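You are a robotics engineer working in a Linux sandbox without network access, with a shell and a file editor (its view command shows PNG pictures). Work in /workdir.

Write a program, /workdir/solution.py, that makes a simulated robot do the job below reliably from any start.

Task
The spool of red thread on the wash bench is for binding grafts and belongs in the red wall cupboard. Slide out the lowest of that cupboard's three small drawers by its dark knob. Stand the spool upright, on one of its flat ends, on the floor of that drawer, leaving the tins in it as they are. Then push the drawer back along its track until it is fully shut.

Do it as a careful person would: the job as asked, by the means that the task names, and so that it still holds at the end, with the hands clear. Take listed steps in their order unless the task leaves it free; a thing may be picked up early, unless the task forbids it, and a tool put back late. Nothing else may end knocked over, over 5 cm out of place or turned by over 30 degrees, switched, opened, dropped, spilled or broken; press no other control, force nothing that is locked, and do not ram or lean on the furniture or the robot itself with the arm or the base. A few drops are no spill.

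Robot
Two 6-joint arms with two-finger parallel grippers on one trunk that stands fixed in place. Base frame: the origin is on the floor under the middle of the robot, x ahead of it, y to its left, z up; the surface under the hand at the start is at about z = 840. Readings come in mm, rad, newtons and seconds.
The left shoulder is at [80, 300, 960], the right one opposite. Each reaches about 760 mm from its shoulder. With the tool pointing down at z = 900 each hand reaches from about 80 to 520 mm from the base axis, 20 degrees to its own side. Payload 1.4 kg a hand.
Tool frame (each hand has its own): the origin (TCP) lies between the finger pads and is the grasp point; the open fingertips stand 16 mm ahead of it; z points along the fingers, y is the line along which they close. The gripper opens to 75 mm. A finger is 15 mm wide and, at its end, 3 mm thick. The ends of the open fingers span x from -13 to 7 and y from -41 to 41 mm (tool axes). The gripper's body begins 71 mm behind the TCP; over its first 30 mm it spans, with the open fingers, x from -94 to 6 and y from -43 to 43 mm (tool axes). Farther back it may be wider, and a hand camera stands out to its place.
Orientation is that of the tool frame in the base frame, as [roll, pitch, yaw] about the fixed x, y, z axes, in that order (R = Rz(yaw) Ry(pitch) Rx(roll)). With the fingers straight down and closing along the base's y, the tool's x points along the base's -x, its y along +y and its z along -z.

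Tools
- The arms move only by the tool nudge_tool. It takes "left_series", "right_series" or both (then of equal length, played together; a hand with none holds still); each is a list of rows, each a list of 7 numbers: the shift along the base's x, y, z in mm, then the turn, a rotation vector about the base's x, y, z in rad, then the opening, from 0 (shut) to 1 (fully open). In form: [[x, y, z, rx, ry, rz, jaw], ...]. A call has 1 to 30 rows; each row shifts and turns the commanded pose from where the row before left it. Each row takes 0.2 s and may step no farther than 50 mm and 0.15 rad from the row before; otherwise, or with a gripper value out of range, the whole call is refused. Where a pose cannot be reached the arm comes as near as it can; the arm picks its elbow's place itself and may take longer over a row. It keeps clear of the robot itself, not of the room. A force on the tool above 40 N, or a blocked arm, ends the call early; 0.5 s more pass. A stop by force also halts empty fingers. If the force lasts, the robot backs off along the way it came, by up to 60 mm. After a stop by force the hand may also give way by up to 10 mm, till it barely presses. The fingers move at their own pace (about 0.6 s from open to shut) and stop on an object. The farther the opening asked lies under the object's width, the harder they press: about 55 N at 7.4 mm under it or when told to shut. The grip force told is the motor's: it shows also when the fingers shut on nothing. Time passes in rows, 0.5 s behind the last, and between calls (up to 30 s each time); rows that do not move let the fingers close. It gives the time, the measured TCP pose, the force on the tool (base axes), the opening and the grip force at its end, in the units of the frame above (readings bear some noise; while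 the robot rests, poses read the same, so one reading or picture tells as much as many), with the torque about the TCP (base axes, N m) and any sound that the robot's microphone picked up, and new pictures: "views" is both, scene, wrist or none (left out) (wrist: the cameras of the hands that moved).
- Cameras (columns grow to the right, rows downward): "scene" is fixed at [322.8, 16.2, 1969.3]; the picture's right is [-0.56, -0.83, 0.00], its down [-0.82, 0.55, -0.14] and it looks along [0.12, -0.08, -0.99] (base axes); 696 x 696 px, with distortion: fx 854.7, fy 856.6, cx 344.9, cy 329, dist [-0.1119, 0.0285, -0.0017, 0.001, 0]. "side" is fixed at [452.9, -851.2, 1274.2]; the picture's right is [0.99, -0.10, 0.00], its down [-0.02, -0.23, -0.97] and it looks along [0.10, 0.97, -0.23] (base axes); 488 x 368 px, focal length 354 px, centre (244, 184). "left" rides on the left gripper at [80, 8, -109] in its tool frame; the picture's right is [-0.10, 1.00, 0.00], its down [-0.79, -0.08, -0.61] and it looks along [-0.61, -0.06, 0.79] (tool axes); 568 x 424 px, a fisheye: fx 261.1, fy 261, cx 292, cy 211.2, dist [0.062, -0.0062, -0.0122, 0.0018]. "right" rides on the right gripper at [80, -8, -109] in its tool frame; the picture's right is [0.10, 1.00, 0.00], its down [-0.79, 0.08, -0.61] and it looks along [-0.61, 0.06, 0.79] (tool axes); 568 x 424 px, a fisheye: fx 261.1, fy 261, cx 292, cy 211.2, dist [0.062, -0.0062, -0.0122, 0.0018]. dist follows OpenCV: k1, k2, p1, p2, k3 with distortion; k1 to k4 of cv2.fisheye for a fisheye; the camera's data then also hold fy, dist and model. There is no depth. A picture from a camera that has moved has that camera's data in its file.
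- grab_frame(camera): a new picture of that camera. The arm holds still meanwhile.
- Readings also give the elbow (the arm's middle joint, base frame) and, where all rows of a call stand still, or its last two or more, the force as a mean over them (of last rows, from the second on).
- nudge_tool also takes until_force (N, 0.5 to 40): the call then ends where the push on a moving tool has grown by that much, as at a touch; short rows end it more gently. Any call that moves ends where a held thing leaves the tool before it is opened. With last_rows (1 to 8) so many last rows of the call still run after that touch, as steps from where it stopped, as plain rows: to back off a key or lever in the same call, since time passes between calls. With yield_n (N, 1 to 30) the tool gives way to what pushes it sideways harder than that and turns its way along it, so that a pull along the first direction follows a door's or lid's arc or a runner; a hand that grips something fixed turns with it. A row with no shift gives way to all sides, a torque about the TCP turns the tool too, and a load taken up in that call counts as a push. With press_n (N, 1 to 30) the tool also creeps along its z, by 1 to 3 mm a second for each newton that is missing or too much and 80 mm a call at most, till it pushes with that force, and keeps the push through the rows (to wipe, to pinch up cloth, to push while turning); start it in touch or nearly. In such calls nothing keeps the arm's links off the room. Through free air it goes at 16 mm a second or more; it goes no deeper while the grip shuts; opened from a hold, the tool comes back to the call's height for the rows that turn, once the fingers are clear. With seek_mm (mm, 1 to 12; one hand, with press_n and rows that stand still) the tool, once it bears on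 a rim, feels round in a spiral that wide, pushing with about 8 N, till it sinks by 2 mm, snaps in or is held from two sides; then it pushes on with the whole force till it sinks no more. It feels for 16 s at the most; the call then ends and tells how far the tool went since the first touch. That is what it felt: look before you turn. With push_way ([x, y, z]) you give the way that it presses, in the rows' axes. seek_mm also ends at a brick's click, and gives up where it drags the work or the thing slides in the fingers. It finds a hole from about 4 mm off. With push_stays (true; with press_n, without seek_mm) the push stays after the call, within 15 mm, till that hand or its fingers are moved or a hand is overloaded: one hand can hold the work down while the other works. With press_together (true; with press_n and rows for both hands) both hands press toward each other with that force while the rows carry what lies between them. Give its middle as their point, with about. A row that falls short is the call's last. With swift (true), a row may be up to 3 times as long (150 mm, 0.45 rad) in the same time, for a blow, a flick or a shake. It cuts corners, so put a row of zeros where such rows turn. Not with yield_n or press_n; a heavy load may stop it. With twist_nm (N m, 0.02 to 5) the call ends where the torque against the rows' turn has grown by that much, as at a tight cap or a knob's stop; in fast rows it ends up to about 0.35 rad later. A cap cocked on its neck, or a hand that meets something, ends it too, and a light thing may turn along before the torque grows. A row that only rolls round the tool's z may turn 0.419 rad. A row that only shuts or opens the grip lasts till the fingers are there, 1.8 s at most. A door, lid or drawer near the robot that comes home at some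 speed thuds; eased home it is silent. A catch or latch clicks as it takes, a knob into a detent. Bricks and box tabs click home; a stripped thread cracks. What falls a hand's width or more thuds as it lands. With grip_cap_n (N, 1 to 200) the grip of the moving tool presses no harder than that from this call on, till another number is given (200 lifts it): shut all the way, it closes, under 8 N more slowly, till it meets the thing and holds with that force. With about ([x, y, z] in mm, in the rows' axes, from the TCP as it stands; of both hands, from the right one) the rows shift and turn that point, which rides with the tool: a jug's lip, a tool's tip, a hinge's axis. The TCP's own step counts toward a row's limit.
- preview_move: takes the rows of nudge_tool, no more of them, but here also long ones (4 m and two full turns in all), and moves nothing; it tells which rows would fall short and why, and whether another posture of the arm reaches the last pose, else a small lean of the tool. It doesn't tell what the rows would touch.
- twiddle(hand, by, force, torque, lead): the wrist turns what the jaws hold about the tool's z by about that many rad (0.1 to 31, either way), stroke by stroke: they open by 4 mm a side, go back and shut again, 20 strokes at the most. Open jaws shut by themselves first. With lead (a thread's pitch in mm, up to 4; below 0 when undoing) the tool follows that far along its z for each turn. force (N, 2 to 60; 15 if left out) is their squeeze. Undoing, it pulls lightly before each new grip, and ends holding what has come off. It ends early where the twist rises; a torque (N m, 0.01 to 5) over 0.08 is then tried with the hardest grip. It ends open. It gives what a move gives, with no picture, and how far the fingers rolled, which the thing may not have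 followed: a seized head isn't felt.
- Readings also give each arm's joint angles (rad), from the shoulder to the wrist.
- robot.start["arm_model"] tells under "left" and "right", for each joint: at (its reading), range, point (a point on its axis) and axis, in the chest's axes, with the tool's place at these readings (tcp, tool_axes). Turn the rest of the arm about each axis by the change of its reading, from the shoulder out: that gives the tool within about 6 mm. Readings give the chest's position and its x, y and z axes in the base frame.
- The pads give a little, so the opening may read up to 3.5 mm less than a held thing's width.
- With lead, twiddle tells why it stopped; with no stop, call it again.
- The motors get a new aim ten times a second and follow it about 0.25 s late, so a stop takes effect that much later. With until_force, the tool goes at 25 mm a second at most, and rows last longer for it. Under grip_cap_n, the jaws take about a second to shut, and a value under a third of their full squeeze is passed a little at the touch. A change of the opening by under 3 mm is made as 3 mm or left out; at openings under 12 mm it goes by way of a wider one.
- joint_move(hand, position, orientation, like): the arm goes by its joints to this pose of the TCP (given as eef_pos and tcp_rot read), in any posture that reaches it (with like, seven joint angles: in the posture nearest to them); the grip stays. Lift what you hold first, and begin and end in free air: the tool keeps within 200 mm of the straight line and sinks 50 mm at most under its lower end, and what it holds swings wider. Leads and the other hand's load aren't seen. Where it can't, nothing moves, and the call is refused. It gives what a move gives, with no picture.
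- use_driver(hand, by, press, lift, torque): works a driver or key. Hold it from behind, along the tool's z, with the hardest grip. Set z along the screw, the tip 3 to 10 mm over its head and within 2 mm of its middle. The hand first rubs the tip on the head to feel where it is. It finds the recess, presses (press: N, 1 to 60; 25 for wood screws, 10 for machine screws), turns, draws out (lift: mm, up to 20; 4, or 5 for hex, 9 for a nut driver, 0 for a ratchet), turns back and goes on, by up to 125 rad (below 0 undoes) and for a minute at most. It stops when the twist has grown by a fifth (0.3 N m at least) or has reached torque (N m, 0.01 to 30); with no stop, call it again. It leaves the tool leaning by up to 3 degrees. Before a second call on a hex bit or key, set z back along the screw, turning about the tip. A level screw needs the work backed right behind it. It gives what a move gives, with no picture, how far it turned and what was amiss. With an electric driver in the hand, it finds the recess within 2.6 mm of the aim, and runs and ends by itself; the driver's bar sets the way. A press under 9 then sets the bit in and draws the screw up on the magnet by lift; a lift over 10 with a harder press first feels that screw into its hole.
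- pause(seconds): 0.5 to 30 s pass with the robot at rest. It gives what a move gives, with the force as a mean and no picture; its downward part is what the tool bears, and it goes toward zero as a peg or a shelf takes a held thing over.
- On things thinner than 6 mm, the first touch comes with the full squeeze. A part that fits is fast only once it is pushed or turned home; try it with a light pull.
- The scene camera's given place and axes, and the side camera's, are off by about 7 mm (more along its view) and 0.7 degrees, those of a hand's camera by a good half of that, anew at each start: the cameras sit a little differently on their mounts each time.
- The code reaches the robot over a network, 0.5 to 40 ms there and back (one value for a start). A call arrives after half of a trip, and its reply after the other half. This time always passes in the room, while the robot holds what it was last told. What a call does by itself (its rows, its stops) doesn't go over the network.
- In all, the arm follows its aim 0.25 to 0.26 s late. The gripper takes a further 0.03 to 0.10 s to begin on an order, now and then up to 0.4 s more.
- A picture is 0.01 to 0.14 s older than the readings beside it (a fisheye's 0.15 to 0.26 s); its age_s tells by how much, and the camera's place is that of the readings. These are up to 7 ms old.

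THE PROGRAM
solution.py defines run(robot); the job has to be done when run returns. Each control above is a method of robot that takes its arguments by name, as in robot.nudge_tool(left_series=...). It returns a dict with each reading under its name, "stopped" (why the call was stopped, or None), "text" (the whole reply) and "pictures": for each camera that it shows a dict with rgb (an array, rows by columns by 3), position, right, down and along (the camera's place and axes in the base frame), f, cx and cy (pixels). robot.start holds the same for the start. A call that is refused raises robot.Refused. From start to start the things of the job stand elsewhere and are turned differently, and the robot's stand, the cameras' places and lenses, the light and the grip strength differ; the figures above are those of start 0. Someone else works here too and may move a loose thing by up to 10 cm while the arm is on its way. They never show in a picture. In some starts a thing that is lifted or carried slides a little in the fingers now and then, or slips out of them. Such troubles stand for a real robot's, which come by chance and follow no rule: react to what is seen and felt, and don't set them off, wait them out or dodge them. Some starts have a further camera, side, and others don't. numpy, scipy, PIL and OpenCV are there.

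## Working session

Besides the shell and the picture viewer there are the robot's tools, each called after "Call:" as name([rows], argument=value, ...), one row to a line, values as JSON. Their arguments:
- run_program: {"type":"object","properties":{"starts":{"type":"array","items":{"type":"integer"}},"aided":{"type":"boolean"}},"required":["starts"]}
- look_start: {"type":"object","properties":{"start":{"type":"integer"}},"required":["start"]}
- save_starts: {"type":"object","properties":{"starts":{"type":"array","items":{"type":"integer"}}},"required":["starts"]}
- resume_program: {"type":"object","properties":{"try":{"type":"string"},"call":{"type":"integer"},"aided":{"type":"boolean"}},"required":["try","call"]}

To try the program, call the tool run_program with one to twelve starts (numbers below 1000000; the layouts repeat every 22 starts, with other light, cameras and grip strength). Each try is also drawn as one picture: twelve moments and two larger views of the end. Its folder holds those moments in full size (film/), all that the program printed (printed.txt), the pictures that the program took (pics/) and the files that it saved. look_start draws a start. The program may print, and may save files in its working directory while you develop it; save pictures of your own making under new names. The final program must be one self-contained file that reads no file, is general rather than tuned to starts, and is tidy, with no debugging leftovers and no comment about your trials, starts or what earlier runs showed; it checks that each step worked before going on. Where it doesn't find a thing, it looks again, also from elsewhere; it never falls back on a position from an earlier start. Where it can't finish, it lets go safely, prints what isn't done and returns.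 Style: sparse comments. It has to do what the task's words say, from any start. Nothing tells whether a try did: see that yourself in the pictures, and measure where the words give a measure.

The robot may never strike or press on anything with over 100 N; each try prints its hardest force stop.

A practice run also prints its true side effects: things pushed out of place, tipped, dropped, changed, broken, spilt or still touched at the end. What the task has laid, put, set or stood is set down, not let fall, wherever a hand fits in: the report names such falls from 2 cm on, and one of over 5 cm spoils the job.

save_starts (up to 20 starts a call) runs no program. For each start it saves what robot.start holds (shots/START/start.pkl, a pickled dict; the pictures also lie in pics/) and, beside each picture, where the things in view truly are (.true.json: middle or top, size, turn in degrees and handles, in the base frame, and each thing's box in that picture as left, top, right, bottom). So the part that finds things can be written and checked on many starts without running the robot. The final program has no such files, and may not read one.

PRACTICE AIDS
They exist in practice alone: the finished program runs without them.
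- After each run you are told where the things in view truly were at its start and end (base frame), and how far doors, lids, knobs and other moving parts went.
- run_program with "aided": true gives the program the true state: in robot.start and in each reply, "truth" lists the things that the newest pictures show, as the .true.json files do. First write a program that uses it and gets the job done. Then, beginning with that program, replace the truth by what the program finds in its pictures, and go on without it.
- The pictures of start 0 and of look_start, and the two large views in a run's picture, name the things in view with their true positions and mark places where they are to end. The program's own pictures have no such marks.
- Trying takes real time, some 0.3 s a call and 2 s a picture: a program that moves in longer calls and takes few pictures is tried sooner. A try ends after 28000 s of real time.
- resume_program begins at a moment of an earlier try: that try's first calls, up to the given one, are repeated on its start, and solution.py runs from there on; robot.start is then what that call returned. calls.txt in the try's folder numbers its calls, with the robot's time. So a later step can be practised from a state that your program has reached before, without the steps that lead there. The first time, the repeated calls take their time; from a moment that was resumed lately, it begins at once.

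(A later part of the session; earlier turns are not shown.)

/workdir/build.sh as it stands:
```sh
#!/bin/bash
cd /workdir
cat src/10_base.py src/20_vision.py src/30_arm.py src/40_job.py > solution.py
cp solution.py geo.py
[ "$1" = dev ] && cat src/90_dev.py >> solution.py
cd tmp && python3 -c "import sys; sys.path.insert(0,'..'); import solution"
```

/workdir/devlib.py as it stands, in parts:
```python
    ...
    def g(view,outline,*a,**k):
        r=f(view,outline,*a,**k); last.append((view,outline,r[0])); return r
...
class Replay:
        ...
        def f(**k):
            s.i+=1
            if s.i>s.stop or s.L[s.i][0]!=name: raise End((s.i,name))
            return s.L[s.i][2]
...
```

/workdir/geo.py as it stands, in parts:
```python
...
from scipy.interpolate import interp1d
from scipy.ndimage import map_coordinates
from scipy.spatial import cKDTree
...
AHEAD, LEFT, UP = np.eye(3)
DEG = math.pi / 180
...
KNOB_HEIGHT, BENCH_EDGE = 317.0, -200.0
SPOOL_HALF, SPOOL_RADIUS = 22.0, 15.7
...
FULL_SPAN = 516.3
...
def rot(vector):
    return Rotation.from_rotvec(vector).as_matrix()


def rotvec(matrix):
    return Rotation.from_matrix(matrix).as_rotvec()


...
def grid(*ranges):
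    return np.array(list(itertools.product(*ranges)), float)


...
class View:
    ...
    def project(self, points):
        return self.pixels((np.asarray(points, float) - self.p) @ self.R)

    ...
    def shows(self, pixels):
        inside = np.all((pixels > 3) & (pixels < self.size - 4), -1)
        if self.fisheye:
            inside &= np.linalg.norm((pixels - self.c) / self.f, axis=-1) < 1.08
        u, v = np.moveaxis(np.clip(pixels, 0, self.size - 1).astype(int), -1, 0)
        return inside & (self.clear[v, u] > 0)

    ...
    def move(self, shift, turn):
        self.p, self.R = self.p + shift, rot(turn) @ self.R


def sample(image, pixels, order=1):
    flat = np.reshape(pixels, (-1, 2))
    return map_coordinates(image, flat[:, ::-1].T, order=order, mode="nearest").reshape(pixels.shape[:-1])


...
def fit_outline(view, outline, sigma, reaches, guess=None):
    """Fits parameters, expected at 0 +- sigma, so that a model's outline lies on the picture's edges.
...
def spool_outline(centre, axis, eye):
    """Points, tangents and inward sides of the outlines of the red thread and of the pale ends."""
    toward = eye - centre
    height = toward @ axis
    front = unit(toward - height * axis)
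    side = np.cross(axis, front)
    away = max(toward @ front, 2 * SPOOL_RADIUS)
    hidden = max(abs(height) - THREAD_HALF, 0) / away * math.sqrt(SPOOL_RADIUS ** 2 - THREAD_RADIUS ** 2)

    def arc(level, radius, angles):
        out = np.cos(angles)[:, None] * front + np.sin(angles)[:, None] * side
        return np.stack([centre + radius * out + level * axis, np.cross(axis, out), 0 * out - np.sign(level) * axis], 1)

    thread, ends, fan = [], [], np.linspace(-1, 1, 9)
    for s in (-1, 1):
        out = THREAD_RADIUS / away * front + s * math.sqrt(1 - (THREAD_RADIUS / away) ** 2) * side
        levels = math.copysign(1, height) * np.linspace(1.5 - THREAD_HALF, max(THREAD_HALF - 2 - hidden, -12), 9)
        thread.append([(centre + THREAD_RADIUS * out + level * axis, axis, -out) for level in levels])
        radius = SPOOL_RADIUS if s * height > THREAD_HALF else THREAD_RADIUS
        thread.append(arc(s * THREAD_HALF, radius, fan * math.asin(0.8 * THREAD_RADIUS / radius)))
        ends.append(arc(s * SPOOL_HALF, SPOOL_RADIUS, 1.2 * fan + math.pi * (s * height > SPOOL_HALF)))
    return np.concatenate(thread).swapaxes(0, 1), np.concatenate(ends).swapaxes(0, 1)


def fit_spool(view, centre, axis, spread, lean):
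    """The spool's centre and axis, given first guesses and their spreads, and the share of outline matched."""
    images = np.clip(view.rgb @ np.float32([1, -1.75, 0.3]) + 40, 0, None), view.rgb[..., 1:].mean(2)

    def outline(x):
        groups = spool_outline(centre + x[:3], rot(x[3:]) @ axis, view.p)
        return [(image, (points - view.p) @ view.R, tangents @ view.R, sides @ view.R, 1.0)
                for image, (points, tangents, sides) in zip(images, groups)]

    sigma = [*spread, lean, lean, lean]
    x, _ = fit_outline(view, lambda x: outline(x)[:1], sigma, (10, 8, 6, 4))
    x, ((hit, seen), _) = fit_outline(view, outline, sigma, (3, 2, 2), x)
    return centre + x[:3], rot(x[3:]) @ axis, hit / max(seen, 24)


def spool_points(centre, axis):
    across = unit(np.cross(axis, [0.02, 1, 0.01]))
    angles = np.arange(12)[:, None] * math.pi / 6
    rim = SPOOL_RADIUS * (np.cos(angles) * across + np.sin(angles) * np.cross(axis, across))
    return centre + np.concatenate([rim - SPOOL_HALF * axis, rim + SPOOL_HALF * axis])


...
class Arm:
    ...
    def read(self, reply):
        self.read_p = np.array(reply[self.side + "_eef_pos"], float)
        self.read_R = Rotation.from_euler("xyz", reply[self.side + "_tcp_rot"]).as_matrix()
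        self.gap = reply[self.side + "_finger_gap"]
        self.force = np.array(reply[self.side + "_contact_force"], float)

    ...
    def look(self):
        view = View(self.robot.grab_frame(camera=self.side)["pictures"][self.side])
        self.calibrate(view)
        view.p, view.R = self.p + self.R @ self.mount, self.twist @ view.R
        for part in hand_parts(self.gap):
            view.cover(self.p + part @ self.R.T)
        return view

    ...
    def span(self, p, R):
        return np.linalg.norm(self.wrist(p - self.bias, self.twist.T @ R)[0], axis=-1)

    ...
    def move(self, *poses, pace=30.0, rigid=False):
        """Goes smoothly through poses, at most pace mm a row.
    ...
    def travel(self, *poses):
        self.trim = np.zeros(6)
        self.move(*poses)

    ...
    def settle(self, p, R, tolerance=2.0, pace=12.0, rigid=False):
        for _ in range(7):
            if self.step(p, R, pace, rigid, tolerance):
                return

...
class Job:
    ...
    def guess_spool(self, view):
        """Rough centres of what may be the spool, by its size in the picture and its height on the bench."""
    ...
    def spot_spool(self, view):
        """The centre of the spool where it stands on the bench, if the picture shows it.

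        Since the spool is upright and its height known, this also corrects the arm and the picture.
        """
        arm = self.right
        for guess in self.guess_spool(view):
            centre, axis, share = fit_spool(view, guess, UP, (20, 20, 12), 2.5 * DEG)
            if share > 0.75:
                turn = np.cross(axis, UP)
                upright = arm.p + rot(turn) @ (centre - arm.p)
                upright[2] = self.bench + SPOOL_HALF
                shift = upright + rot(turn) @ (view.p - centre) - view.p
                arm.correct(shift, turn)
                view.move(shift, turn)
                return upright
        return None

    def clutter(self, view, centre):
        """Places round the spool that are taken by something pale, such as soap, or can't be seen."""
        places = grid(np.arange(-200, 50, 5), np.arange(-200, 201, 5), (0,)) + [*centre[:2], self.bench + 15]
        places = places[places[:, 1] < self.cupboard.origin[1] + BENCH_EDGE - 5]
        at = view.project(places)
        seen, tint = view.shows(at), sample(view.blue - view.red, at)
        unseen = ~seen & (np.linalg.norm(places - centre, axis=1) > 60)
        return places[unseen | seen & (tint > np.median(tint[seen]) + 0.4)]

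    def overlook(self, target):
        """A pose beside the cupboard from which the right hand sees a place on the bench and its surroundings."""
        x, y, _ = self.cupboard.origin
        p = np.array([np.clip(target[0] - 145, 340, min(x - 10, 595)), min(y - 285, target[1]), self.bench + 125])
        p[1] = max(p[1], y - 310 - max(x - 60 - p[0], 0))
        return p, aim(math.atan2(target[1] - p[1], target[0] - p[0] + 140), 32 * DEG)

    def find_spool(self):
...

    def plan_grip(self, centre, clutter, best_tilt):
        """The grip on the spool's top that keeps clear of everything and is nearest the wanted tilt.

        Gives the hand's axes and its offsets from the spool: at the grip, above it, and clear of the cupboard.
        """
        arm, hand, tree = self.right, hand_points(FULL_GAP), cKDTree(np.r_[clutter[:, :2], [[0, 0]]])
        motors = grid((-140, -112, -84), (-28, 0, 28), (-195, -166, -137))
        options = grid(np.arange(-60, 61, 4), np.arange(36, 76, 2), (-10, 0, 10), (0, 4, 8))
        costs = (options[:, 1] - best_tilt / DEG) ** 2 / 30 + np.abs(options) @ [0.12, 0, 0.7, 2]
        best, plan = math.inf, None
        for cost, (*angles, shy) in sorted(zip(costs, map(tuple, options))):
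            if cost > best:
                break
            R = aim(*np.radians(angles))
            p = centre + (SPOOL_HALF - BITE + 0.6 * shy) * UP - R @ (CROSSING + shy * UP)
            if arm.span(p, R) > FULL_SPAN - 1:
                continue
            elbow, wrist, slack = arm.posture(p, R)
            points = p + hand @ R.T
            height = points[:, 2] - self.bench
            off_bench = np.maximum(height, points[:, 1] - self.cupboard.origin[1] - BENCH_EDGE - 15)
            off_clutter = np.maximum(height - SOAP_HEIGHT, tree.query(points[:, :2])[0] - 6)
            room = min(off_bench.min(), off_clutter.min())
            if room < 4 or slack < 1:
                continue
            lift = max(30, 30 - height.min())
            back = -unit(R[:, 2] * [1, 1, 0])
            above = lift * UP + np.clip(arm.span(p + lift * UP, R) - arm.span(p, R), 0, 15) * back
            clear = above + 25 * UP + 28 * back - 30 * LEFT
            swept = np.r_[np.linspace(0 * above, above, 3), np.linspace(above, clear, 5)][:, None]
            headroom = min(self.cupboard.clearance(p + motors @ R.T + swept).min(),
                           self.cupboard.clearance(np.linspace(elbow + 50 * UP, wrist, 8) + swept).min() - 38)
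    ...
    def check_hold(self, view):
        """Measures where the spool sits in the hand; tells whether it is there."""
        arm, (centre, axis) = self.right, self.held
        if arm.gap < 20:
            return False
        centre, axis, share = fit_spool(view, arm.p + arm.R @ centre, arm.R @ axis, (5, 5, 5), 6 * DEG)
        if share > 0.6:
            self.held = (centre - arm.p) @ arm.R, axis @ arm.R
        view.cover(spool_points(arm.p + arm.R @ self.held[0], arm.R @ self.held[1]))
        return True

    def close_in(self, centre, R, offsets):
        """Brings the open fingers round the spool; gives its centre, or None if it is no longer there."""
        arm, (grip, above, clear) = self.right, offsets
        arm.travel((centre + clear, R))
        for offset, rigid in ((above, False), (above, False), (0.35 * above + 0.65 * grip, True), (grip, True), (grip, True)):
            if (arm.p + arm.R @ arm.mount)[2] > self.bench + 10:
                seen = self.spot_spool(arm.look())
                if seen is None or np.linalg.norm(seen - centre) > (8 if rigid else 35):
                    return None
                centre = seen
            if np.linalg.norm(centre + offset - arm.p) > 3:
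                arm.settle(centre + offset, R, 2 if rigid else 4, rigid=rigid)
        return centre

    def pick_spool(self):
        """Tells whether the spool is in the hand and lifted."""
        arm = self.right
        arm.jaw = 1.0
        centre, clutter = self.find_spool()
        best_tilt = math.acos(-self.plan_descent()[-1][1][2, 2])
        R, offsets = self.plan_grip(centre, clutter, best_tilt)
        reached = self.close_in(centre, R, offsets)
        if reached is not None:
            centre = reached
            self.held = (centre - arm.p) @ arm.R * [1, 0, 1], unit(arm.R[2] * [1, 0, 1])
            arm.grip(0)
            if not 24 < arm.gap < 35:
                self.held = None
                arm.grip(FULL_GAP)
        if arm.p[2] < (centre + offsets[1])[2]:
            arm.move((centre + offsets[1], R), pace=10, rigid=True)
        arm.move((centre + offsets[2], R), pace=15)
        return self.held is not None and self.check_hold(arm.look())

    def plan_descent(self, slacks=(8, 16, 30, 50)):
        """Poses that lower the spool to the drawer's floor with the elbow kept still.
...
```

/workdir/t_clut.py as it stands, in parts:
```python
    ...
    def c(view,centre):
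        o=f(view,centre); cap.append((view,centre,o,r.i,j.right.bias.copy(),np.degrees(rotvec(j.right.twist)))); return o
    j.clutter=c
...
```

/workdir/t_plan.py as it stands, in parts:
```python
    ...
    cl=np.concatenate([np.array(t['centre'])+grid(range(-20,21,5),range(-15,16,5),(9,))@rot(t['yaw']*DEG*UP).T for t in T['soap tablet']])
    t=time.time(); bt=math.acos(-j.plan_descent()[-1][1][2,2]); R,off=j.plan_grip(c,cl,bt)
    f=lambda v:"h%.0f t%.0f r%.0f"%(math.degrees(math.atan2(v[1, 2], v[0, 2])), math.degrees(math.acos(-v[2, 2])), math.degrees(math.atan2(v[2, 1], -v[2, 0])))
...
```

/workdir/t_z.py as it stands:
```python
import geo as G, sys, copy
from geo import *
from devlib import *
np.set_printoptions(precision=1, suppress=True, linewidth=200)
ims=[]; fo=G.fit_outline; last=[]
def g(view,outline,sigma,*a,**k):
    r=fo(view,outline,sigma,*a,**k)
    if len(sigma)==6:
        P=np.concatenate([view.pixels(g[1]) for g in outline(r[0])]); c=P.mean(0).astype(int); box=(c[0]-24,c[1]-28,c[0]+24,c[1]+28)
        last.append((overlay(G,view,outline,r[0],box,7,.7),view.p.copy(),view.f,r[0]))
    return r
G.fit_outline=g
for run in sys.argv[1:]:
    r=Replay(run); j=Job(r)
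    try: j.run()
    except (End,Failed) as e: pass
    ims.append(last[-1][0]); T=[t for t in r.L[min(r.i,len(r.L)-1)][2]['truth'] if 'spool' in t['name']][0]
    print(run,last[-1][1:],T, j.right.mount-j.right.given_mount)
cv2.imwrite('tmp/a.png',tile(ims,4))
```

View /workdir/tmp/a.png

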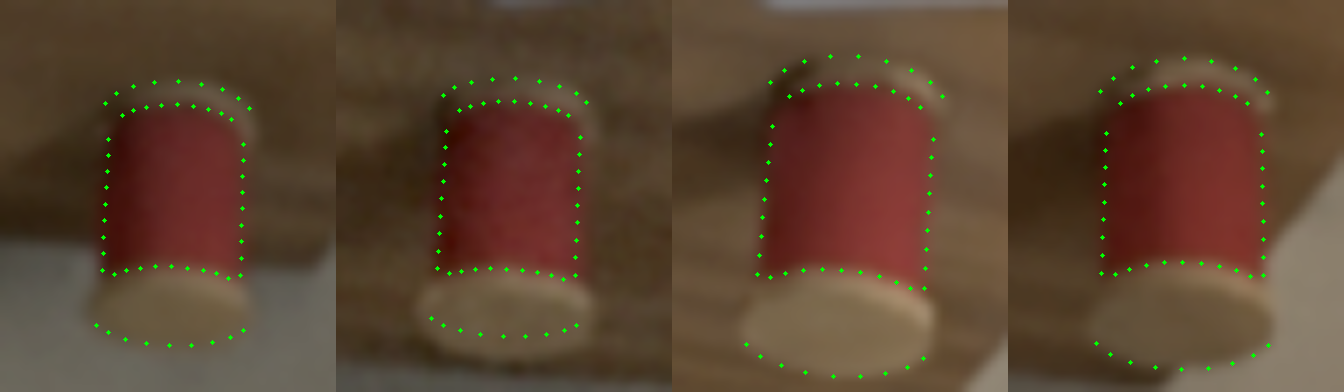

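```bash
cd /workdir && python3 - <<'E'
v=open('src/20_vision.py').read()
old=v[v.index('def fit_spool'):v.index('def spool_points')]
v=v.replace(old,'''def fit_spool(view, centre, axis, pivot, spread, lean, guess=(0, 0, 0)):
    """The spool's centre and axis and the share of its outline that matches.

    It is expected within spread of the centre and within lean of the axis, turned about the pivot.
    """
    images = np.clip(view.rgb @ np.float32([1, -1.75, 0.3]) + 40, 0, None), view.rgb[..., 1:].mean(2)

    def place(x):
        return pivot + rot(x[3:]) @ (centre + x[:3] - pivot), rot(x[3:]) @ axis

    def outline(x):
        return [(image, (points - view.p) @ view.R, tangents @ view.R, sides @ view.R, 1.0)
                for image, (points, tangents, sides) in zip(images, spool_outline(*place(x), view.p))]

    sigma = [*spread, lean, lean, lean]
    x, _ = fit_outline(view, lambda x: outline(x)[:1], sigma, (10, 8, 6, 4, 3), [*guess, 0, 0, 0])
    x, ((hit, seen), _) = fit_outline(view, outline, sigma, (4, 3, 3, 2, 2), x)
    return *place(x), hit / max(seen, 24)


''').replace("1.2 * fan + math.pi","1.45 * fan + math.pi")
open('src/20_vision.py','w').write(v)
j=open('src/40_job.py').read()
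j=j.replace('''            centre, axis, share = fit_spool(view, guess, UP, (20, 20, 12), 2.5 * DEG)
''','''            level = np.r_[guess[:2], self.bench + SPOOL_HALF]
            centre, axis, share = fit_spool(view, level, UP, arm.p, (60, 60, 10), 3 * DEG, guess - level)
''').replace("arm.R @ axis, (5, 5, 5), 6 * DEG)","arm.R @ axis, arm.p, (5, 5, 5), 6 * DEG)")
old=j[j.index('    def clutter'):j.index('    def overlook')]
j=j.replace(old,'''    def clutter(self, view, centre):
        """Offsets from the spool of places on the bench that hold something pale, such as soap, or are unseen."""
        ys = np.arange(-200, self.cupboard.origin[1] + BENCH_EDGE - centre[1], 4)
        offsets = grid(np.arange(-200, 30, 4), ys, (15 - SPOOL_HALF,))
        at = view.project(centre + offsets)
        seen, tint = view.shows(at), sample(view.blue - view.red, at)
        taken = np.where(seen, tint > np.median(tint[seen]) + 0.4, np.linalg.norm(offsets, axis=1) > 60)
        return offsets[binary_opening(taken.reshape(-1, len(ys)), iterations=2).ravel(), :2]

''')
j=j.replace("def plan_grip(self, centre, clutter, best_tilt):","def plan_grip(self, centre, clutter, least_slack):")
j=j.replace("cKDTree(np.r_[clutter[:, :2], [[0, 0]]])","cKDTree(np.r_[centre[:2] + clutter, [[0, 0]]])")
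j=j.replace("        options = grid(np.arange(-60, 61, 4)","        best_tilt = math.acos(-self.plan_descent()[-1][1][2, 2])\n        options = grid(np.arange(-60, 61, 4)")
j=j.replace("if arm.span(p, R) > FULL_SPAN - 1:","if arm.span(p, R) > FULL_SPAN - least_slack:").replace("if room < 4 or slack < 1:","if room < 4 or slack < least_slack:")
old=j[j.index('    def close_in'):j.index('        if reached is not None:')]
j=j.replace(old,'''    def close_in(self, centre, R, offsets):
        """Brings the open fingers round the spool; gives its centre, or None if it is no longer there."""
        arm, (grip, above, _) = self.right, offsets
        arm.settle(centre + above, R, 4)
        for offset, rigid in ((above, False), (0.35 * above + 0.65 * grip, True), (grip, True), (grip, True)):
            if (arm.p + arm.R @ arm.mount)[2] > self.bench + 10:
                seen = self.spot_spool(arm.look())
                if seen is None or np.linalg.norm(seen - centre) > 12:
                    return None
                centre = seen
            if np.linalg.norm(centre + offset - arm.p) > 3:
                arm.settle(centre + offset, R, 2 if rigid else 3, rigid=rigid)
        return centre

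    def pick_spool(self):
        """Tells whether the spool is in the hand and lifted."""
        arm = self.right
        arm.jaw = 1.0
        surveyed, clutter = self.find_spool()
        R, offsets = self.plan_grip(surveyed, clutter, -15)
        arm.travel((surveyed + offsets[2], R))
        centre = self.spot_spool(arm.look())
        if centre is None or np.linalg.norm(centre - surveyed) > 25:
            return False
        R, offsets = self.plan_grip(centre, clutter, 1)
        arm.move((centre + offsets[2], R))
        reached = self.close_in(centre, R, offsets)
''')
open('src/40_job.py','w').write(j)
b=open('src/10_base.py').read().replace("import map_coordinates","import binary_opening, map_coordinates")
open('src/10_base.py','w').write(b)
t=open('t_clut.py').read().replace("o=f(view,centre); cap.append((view,centre,o,","o=f(view,centre); cap.append((view,centre,np.c_[o+centre[:2],0*o[:,0]+855],")
open('t_clut.py','w').write(t)
t=open('t_plan.py').read().replace("j.plan_grip(c,cl,bt)","j.plan_grip(c,(cl-c)[:,:2],1)")
open('t_plan.py','w').write(t)
E
./build.sh; python3 t_clut.py 011_start13 011_start19 011_start6 011_start8
cat > t_spot.py <<'E'
# spot_spool from scratch on every logged right-hand picture taken with an empty hand
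import geo as G, sys
from geo import *
from devlib import *
np.set_printoptions(precision=1, suppress=True, linewidth=200)
for run in sorted(sum((glob.glob('runs/'+a+'*') for a in sys.argv[1:]),[])):
    r=Replay(run[5:]); out=[]
    for i,(n,k,o) in enumerate(r.L):
        if n=='nudge_tool' and 'right_series' in k: rd=o
        if n=='grab_frame' and k['camera']=='right' and rd['right_finger_gap']>70:
            r.i=i-1; j=Job(r); j.right.read(rd); v=j.right.look()
            T=[t for t in o['truth'] if 'spool' in t['name']]
            if not T: continue
            tc=np.array(T[0]['centre']); d=np.linalg.norm(tc-v.p); g=list(j.guess_spool(v)); c=j.spot_spool(v)
            out.append('d%.0f g%s '%(d,(g[0]-tc).round()[0] if g else None)+('None' if c is None else '%s z%.0f p%.1f'%((c-tc)[:2].round(),j.right.bias[2],math.degrees(rotvec(j.right.twist)[1]))))
    print(run[5:],' | '.join(out[:5]))
E
python3 t_spot.py 009 010 011
```

```text
011_start13 End((33, 'nudge_tool'))
  centre [ 781.4 -274.3  862.1] true [779.0, -279.0, 862.0] bias [ 0.   0.  -1.4] [0.4 1.9 0. ] origin [ 600.7  -29.1 1157.1]
011_start19 End((32, 'nudge_tool'))
  centre [ 772.7 -235.   861.2] true [760.0, -250.0, 862.0] bias [  0.    0.  -15.2] [-0.4  7.7  0. ] origin [ 639.8   22.2 1156.2]
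011_start6 End((32, 'nudge_tool'))
  centre [ 478.4 -244.1  862. ] true [476.0, -237.0, 862.0] bias [0.  0.  3.2] [-0.7 -1.8  0. ] origin [ 582.2   17.3 1157. ]
011_start8 End((32, 'nudge_tool'))
  centre [ 725.  -208.4  862. ] true [727.0, -216.0, 862.0] bias [ 0.   0.  -1.6] [0.2 1.6 0. ] origin [ 597.3   21.2 1157. ]
009_start0 d340 g6.0 [ 2. -7.] z2 p-0.0 | d189 g3.0 [ 1. 17.] z1 p-0.2 | d335 g0.0 [ 0. -6.] z1 p-0.4 | d195 g5.0 [ 2. -2.] z1 p-0.1 | d153 g5.0 [1. 1.] z1 p-0.3
010_start1 d431 g45.0 [ 6. -3.] z-1 p1.7 | d187 g13.0 [1. 2.] z-5 p2.2 | d150 g10.0 [0. 2.] z-5 p2.4 | d138 g9.0 [1. 2.] z-6 p0.9 | d133 g8.0 [1. 2.] z-6 p1.3
010_start11 d374 g6.0 [-1.  1.] z6 p-0.1 | d194 g9.0 [2. 1.] z5 p-0.1 | d151 g9.0 [2. 0.] z5 p0.6 | d138 g11.0 [3. 0.] z5 p0.1 | d134 g13.0 [4. 0.] z4 p-0.4
010_start17 d523 g109.0 [13. -4.] z-7 p4.2 | d196 g20.0 [-1. -1.] z-18 p4.5 | d165 g14.0 [-2. -0.] z-17 p4.3 | d154 g12.0 [ 0. -0.] z-19 p2.6 | d148 g12.0 [ 1. -2.] z-20 p3.1
010_start19 d537 g139.0 [17. 10.] z-13 p6.0
010_start3 d387 g22.0 [ 4. -4.] z2 p0.1 | d189 g11.0 [3. 2.] z-1 p0.8 | d229 g16.0 [-1.  2.] z-1 p0.7 | d455 g39.0 [-2. -7.] z3 p0.9 | d193 g11.0 [-1.  3.] z-1 p1.2
010_start6 d297 g-8.0 [ 5. -4.] z4 p-1.4 | d143 g11.0 [ 5. -0.] z1 p1.5 | d136 g9.0 [3. 1.] z1 p1.8 | d295 g-7.0 [ 6. -4.] z5 p-1.6 | d142 g11.0 [4. 1.] z1 p1.7
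011_start13 d556 g102.0 [4. 4.] z-2 p1.5 | d358 g31.0 [3. 5.] z-1 p1.8
011_start19 d546 g150.0 [12.  7.] z-13 p6.1 | d339 g78.0 [13. 15.] z-15 p7.7
011_start6 d304 g-6.0 [ 6. -4.] z5 p-1.5 | d305 g-1.0 [ 3. -7.] z3 p-1.8
011_start8 d517 g52.0 [-1. 13.] z0 p1.5 | d317 g12.0 [-2.  8.] z-2 p1.6
```

```bash
cd /workdir && ./build.sh dev
```

```text
(no output)
```

Call:
run_program(starts=[13,19,6], aided=true)

```text
start 13: the program ran to its end; ended at 180 s after 118 calls; force stops 0; side effects: none; picture: runs/012_start13/film.png
truly, at the start (base frame, mm): grafting drawer middle [692.0, -30.0, 1158.0], slid to 0.0 (shut 0.0, open 158.0); thread spool middle [779.0, -279.0, 862.0], turned -111.0 degrees; soap tablet middle [545.0, -300.0, 849.0], turned -90.0 degrees; soap tablet middle [545.0, -355.0, 849.0], turned -78.0 degrees; well pump switch middle [476.0, 325.0, 752.0], turned to -30.0 degrees (shut -30.0, open 30.0); priming cock middle [515.0, 432.0, 830.0], turned to -0.0 degrees (shut 0.0, open 90.0); soap tablet middle [615.0, -300.0, 849.0], turned -66.0 degrees; soap tablet middle [615.0, -355.0, 849.0], turned -54.0 degrees; peg drawer middle [523.0, -456.0, 702.0], slid to 0.0 (shut 0.0, open 360.0); dish cloth middle [440.0, -616.0, 841.0], its own corners [[308.0, -544.0, 841.0], [309.0, -548.0, 843.0], [569.0, -548.0, 843.0], [570.0, -547.0, 841.0]], 53% lying open; pot of basil middle [710.0, -521.0, 965.0], turned -90.0 degrees; hand pump lever middle [170.0, 636.0, 993.0], turned to -0.0 degrees (shut 0.0, open 35.0); suction valve middle [335.0, 600.0, 580.0], turned to 90.0 degrees (shut 0.0, open 90.0)
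truly, at the end (base frame, mm): grafting drawer middle [692.0, -30.0, 1158.0], slid to 0.0 (shut 0.0, open 158.0); thread spool middle [717.0, -126.0, 1161.0], turned -94.0 degrees; soap tablet middle [545.0, -355.0, 849.0], turned -78.0 degrees; soap tablet middle [545.0, -300.0, 849.0], turned -90.0 degrees; soap tablet middle [615.0, -355.0, 849.0], turned -54.0 degrees; soap tablet middle [615.0, -300.0, 849.0], turned -66.0 degrees; dish cloth middle [440.0, -616.0, 841.0], its own corners [[308.0, -544.0, 841.0], [309.0, -548.0, 843.0], [569.0, -548.0, 843.0], [570.0, -547.0, 841.0]], 53% lying open; priming cock middle [515.0, 432.0, 830.0], turned to -0.0 degrees (shut 0.0, open 90.0); well pump switch middle [476.0, 325.0, 752.0], turned to -30.0 degrees (shut -30.0, open 30.0); peg drawer middle [523.0, -456.0, 702.0], slid to 0.0 (shut 0.0, open 360.0); pot of basil middle [710.0, -521.0, 965.0], turned -90.0 degrees; plant tag drawer middle [692.0, -30.0, 1247.0], slid to 0.0 (shut 0.0, open 158.0); button drawer middle [736.0, -333.0, 1276.0], slid to 0.0 (shut 0.0, open 115.0); elastic drawer middle [736.0, -448.0, 1276.0], slid to 0.0 (shut 0.0, open 115.0); raffia drawer middle [692.0, -30.0, 1335.0], slid to 0.0 (shut 0.0, open 158.0)
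truly, parts that move: grafting drawer slides from 0 (shut) to 158 (open) mm: 0 at the start, 0 to 158.4 on the way, 0 at the end; well pump switch turns from -30 (shut) to 30 (open) degrees: -30 at the start, -30 to -30 on the way, -30 at the end; priming cock turns from 0 (shut) to 90 (open) degrees: -0 at the start, -0 to -0 on the way, -0 at the end; peg drawer slides from 0 (shut) to 360 (open) mm: 0 at the start, 0 to 0 on the way, 0 at the end; hand pump lever turns from 0 (shut) to 35 (open) degrees: -0 at the start, -0 to -0 on the way, -0 at the end; suction valve turns from 0 (shut) to 90 (open) degrees: 90 at the start, 90 to 90 on the way, 90 at the end; plant tag drawer slides from 0 (shut) to 158 (open) mm: 0 at the start, 0 to 0 on the way, 0 at the end; button drawer slides from 0 (shut) to 115 (open) mm: 0 at the start, 0 to 0 on the way, 0 at the end
Done: the spool stands in the lowest drawer, and the drawer is shut.

start 19: the program ran to its end; ended at 173 s after 114 calls; force stops 0; side effects: none; picture: runs/012_start19/film.png
truly, at the start (base frame, mm): grafting drawer middle [742.0, 20.0, 1158.0], slid to 0.0 (shut 0.0, open 158.0); thread spool middle [760.0, -250.0, 862.0], turned -118.0 degrees; well pump switch middle [526.0, 375.0, 752.0], turned to -30.0 degrees (shut -30.0, open 30.0); soap tablet middle [606.0, -305.0, 849.0], turned -78.0 degrees; soap tablet middle [606.0, -250.0, 849.0], turned -90.0 degrees; priming cock middle [565.0, 482.0, 830.0], turned to -0.0 degrees (shut 0.0, open 90.0); peg drawer middle [573.0, -406.0, 702.0], slid to 0.0 (shut 0.0, open 360.0); soap tablet middle [676.0, -305.0, 849.0], turned -54.0 degrees; soap tablet middle [676.0, -250.0, 849.0], turned -66.0 degrees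; dish cloth middle [490.0, -566.0, 841.0], its own corners [[358.0, -494.0, 841.0], [359.0, -498.0, 843.0], [619.0, -498.0, 843.0], [620.0, -497.0, 841.0]], 53% lying open; pot of basil middle [760.0, -471.0, 965.0], turned -90.0 degrees; hand pump lever middle [220.0, 686.0, 993.0], turned to -0.0 degrees (shut 0.0, open 35.0)
truly, at the end (base frame, mm): grafting drawer middle [742.0, 20.0, 1158.0], slid to -0.0 (shut 0.0, open 158.0); thread spool middle [764.0, -80.0, 1161.0], turned -104.0 degrees; soap tablet middle [606.0, -305.0, 849.0], turned -78.0 degrees; soap tablet middle [606.0, -250.0, 849.0], turned -90.0 degrees; dish cloth middle [490.0, -566.0, 841.0], its own corners [[358.0, -494.0, 841.0], [359.0, -498.0, 843.0], [619.0, -498.0, 843.0], [620.0, -497.0, 841.0]], 53% lying open; soap tablet middle [676.0, -305.0, 849.0], turned -54.0 degrees; soap tablet middle [676.0, -250.0, 849.0], turned -66.0 degrees; peg drawer middle [573.0, -406.0, 702.0], slid to 0.0 (shut 0.0, open 360.0); well pump switch middle [526.0, 375.0, 752.0], turned to -30.0 degrees (shut -30.0, open 30.0); plant tag drawer middle [742.0, 20.0, 1247.0], slid to 0.0 (shut 0.0, open 158.0); pot of basil middle [760.0, -471.0, 965.0], turned -90.0 degrees; priming cock middle [565.0, 482.0, 830.0], turned to -0.0 degrees (shut 0.0, open 90.0)
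truly, parts that move: grafting drawer slides from 0 (shut) to 158 (open) mm: 0 at the start, 0 to 158.4 on the way, -0 at the end; well pump switch turns from -30 (shut) to 30 (open) degrees: -30 at the start, -30 to -30 on the way, -30 at the end; priming cock turns from 0 (shut) to 90 (open) degrees: -0 at the start, -0 to -0 on the way, -0 at the end; peg drawer slides from 0 (shut) to 360 (open) mm: 0 at the start, 0 to 0 on the way, 0 at the end; hand pump lever turns from 0 (shut) to 35 (open) degrees: -0 at the start, -0 to -0 on the way, -0 at the end; plant tag drawer slides from 0 (shut) to 158 (open) mm: 0 at the start, 0 to 0 on the way, 0 at the end; raffia drawer slides from 0 (shut) to 158 (open) mm: 0 at the start, 0 to 0 on the way, 0 at the end; button drawer slides from 0 (shut) to 115 (open) mm: 0 at the start, 0 to 0 on the way, 0 at the end
Done: the spool stands in the lowest drawer, and the drawer is shut.

start 6: the program ran to its end; ended at 172 s after 115 calls; force stops 0; side effects: none; picture: runs/012_start6/film.png
truly, at the start (base frame, mm): grafting drawer middle [692.0, 20.0, 1158.0], slid to 0.0 (shut 0.0, open 158.0); thread spool middle [476.0, -237.0, 862.0], turned -178.0 degrees; soap tablet middle [409.0, -305.0, 849.0], turned -54.0 degrees; soap tablet middle [409.0, -250.0, 849.0], turned -66.0 degrees; soap tablet middle [339.0, -305.0, 849.0], turned -78.0 degrees; soap tablet middle [339.0, -250.0, 849.0], turned -90.0 degrees; well pump switch middle [476.0, 375.0, 752.0], turned to -30.0 degrees (shut -30.0, open 30.0); priming cock middle [515.0, 482.0, 830.0], turned to -0.0 degrees (shut 0.0, open 90.0); peg drawer middle [523.0, -406.0, 702.0], slid to 0.0 (shut 0.0, open 360.0); dish cloth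 middle [440.0, -566.0, 841.0], its own corners [[308.0, -494.0, 841.0], [309.0, -498.0, 843.0], [569.0, -498.0, 843.0], [570.0, -497.0, 841.0]], 53% lying open; pot of basil middle [710.0, -471.0, 965.0], turned -90.0 degrees
truly, at the end (base frame, mm): grafting drawer middle [692.0, 20.0, 1158.0], slid to -0.0 (shut 0.0, open 158.0); thread spool middle [722.0, -75.0, 1161.0], turned -179.0 degrees; soap tablet middle [409.0, -305.0, 849.0], turned -54.0 degrees; soap tablet middle [339.0, -305.0, 849.0], turned -78.0 degrees; soap tablet middle [409.0, -250.0, 849.0], turned -66.0 degrees; soap tablet middle [339.0, -250.0, 849.0], turned -90.0 degrees; dish cloth middle [440.0, -566.0, 841.0], its own corners [[308.0, -494.0, 841.0], [309.0, -498.0, 843.0], [569.0, -498.0, 843.0], [570.0, -497.0, 841.0]], 53% lying open; peg drawer middle [523.0, -406.0, 702.0], slid to 0.0 (shut 0.0, open 360.0); pot of basil middle [710.0, -471.0, 965.0], turned -90.0 degrees; plant tag drawer middle [692.0, 20.0, 1247.0], slid to 0.0 (shut 0.0, open 158.0); well pump switch middle [476.0, 375.0, 752.0], turned to -30.0 degrees (shut -30.0, open 30.0); priming cock middle [515.0, 482.0, 830.0], turned to -0.0 degrees (shut 0.0, open 90.0); raffia drawer middle [692.0, 20.0, 1335.0], slid to 0.0 (shut 0.0, open 158.0); button drawer middle [736.0, -283.0, 1276.0], slid to 0.0 (shut 0.0, open 115.0); elastic drawer middle [736.0, -398.0, 1276.0], slid to 0.0 (shut 0.0, open 115.0)
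truly, parts that move: grafting drawer slides from 0 (shut) to 158 (open) mm: 0 at the start, 0 to 158.4 on the way, -0 at the end; well pump switch turns from -30 (shut) to 30 (open) degrees: -30 at the start, -30 to -30 on the way, -30 at the end; priming cock turns from 0 (shut) to 90 (open) degrees: -0 at the start, -0 to -0 on the way, -0 at the end; peg drawer slides from 0 (shut) to 360 (open) mm: 0 at the start, 0 to 0 on the way, 0 at the end; plant tag drawer slides from 0 (shut) to 158 (open) mm: 0 at the start, 0 to 0 on the way, 0 at the end; raffia drawer slides from 0 (shut) to 158 (open) mm: 0 at the start, 0 to 0 on the way, 0 at the end; button drawer slides from 0 (shut) to 115 (open) mm: 0 at the start, 0 to 0 on the way, 0 at the end; elastic drawer slides from 0 (shut) to 115 (open) mm: 0 at the start, 0 to 0 on the way, 0 at the end
Done: the spool stands in the lowest drawer, and the drawer is shut.
```

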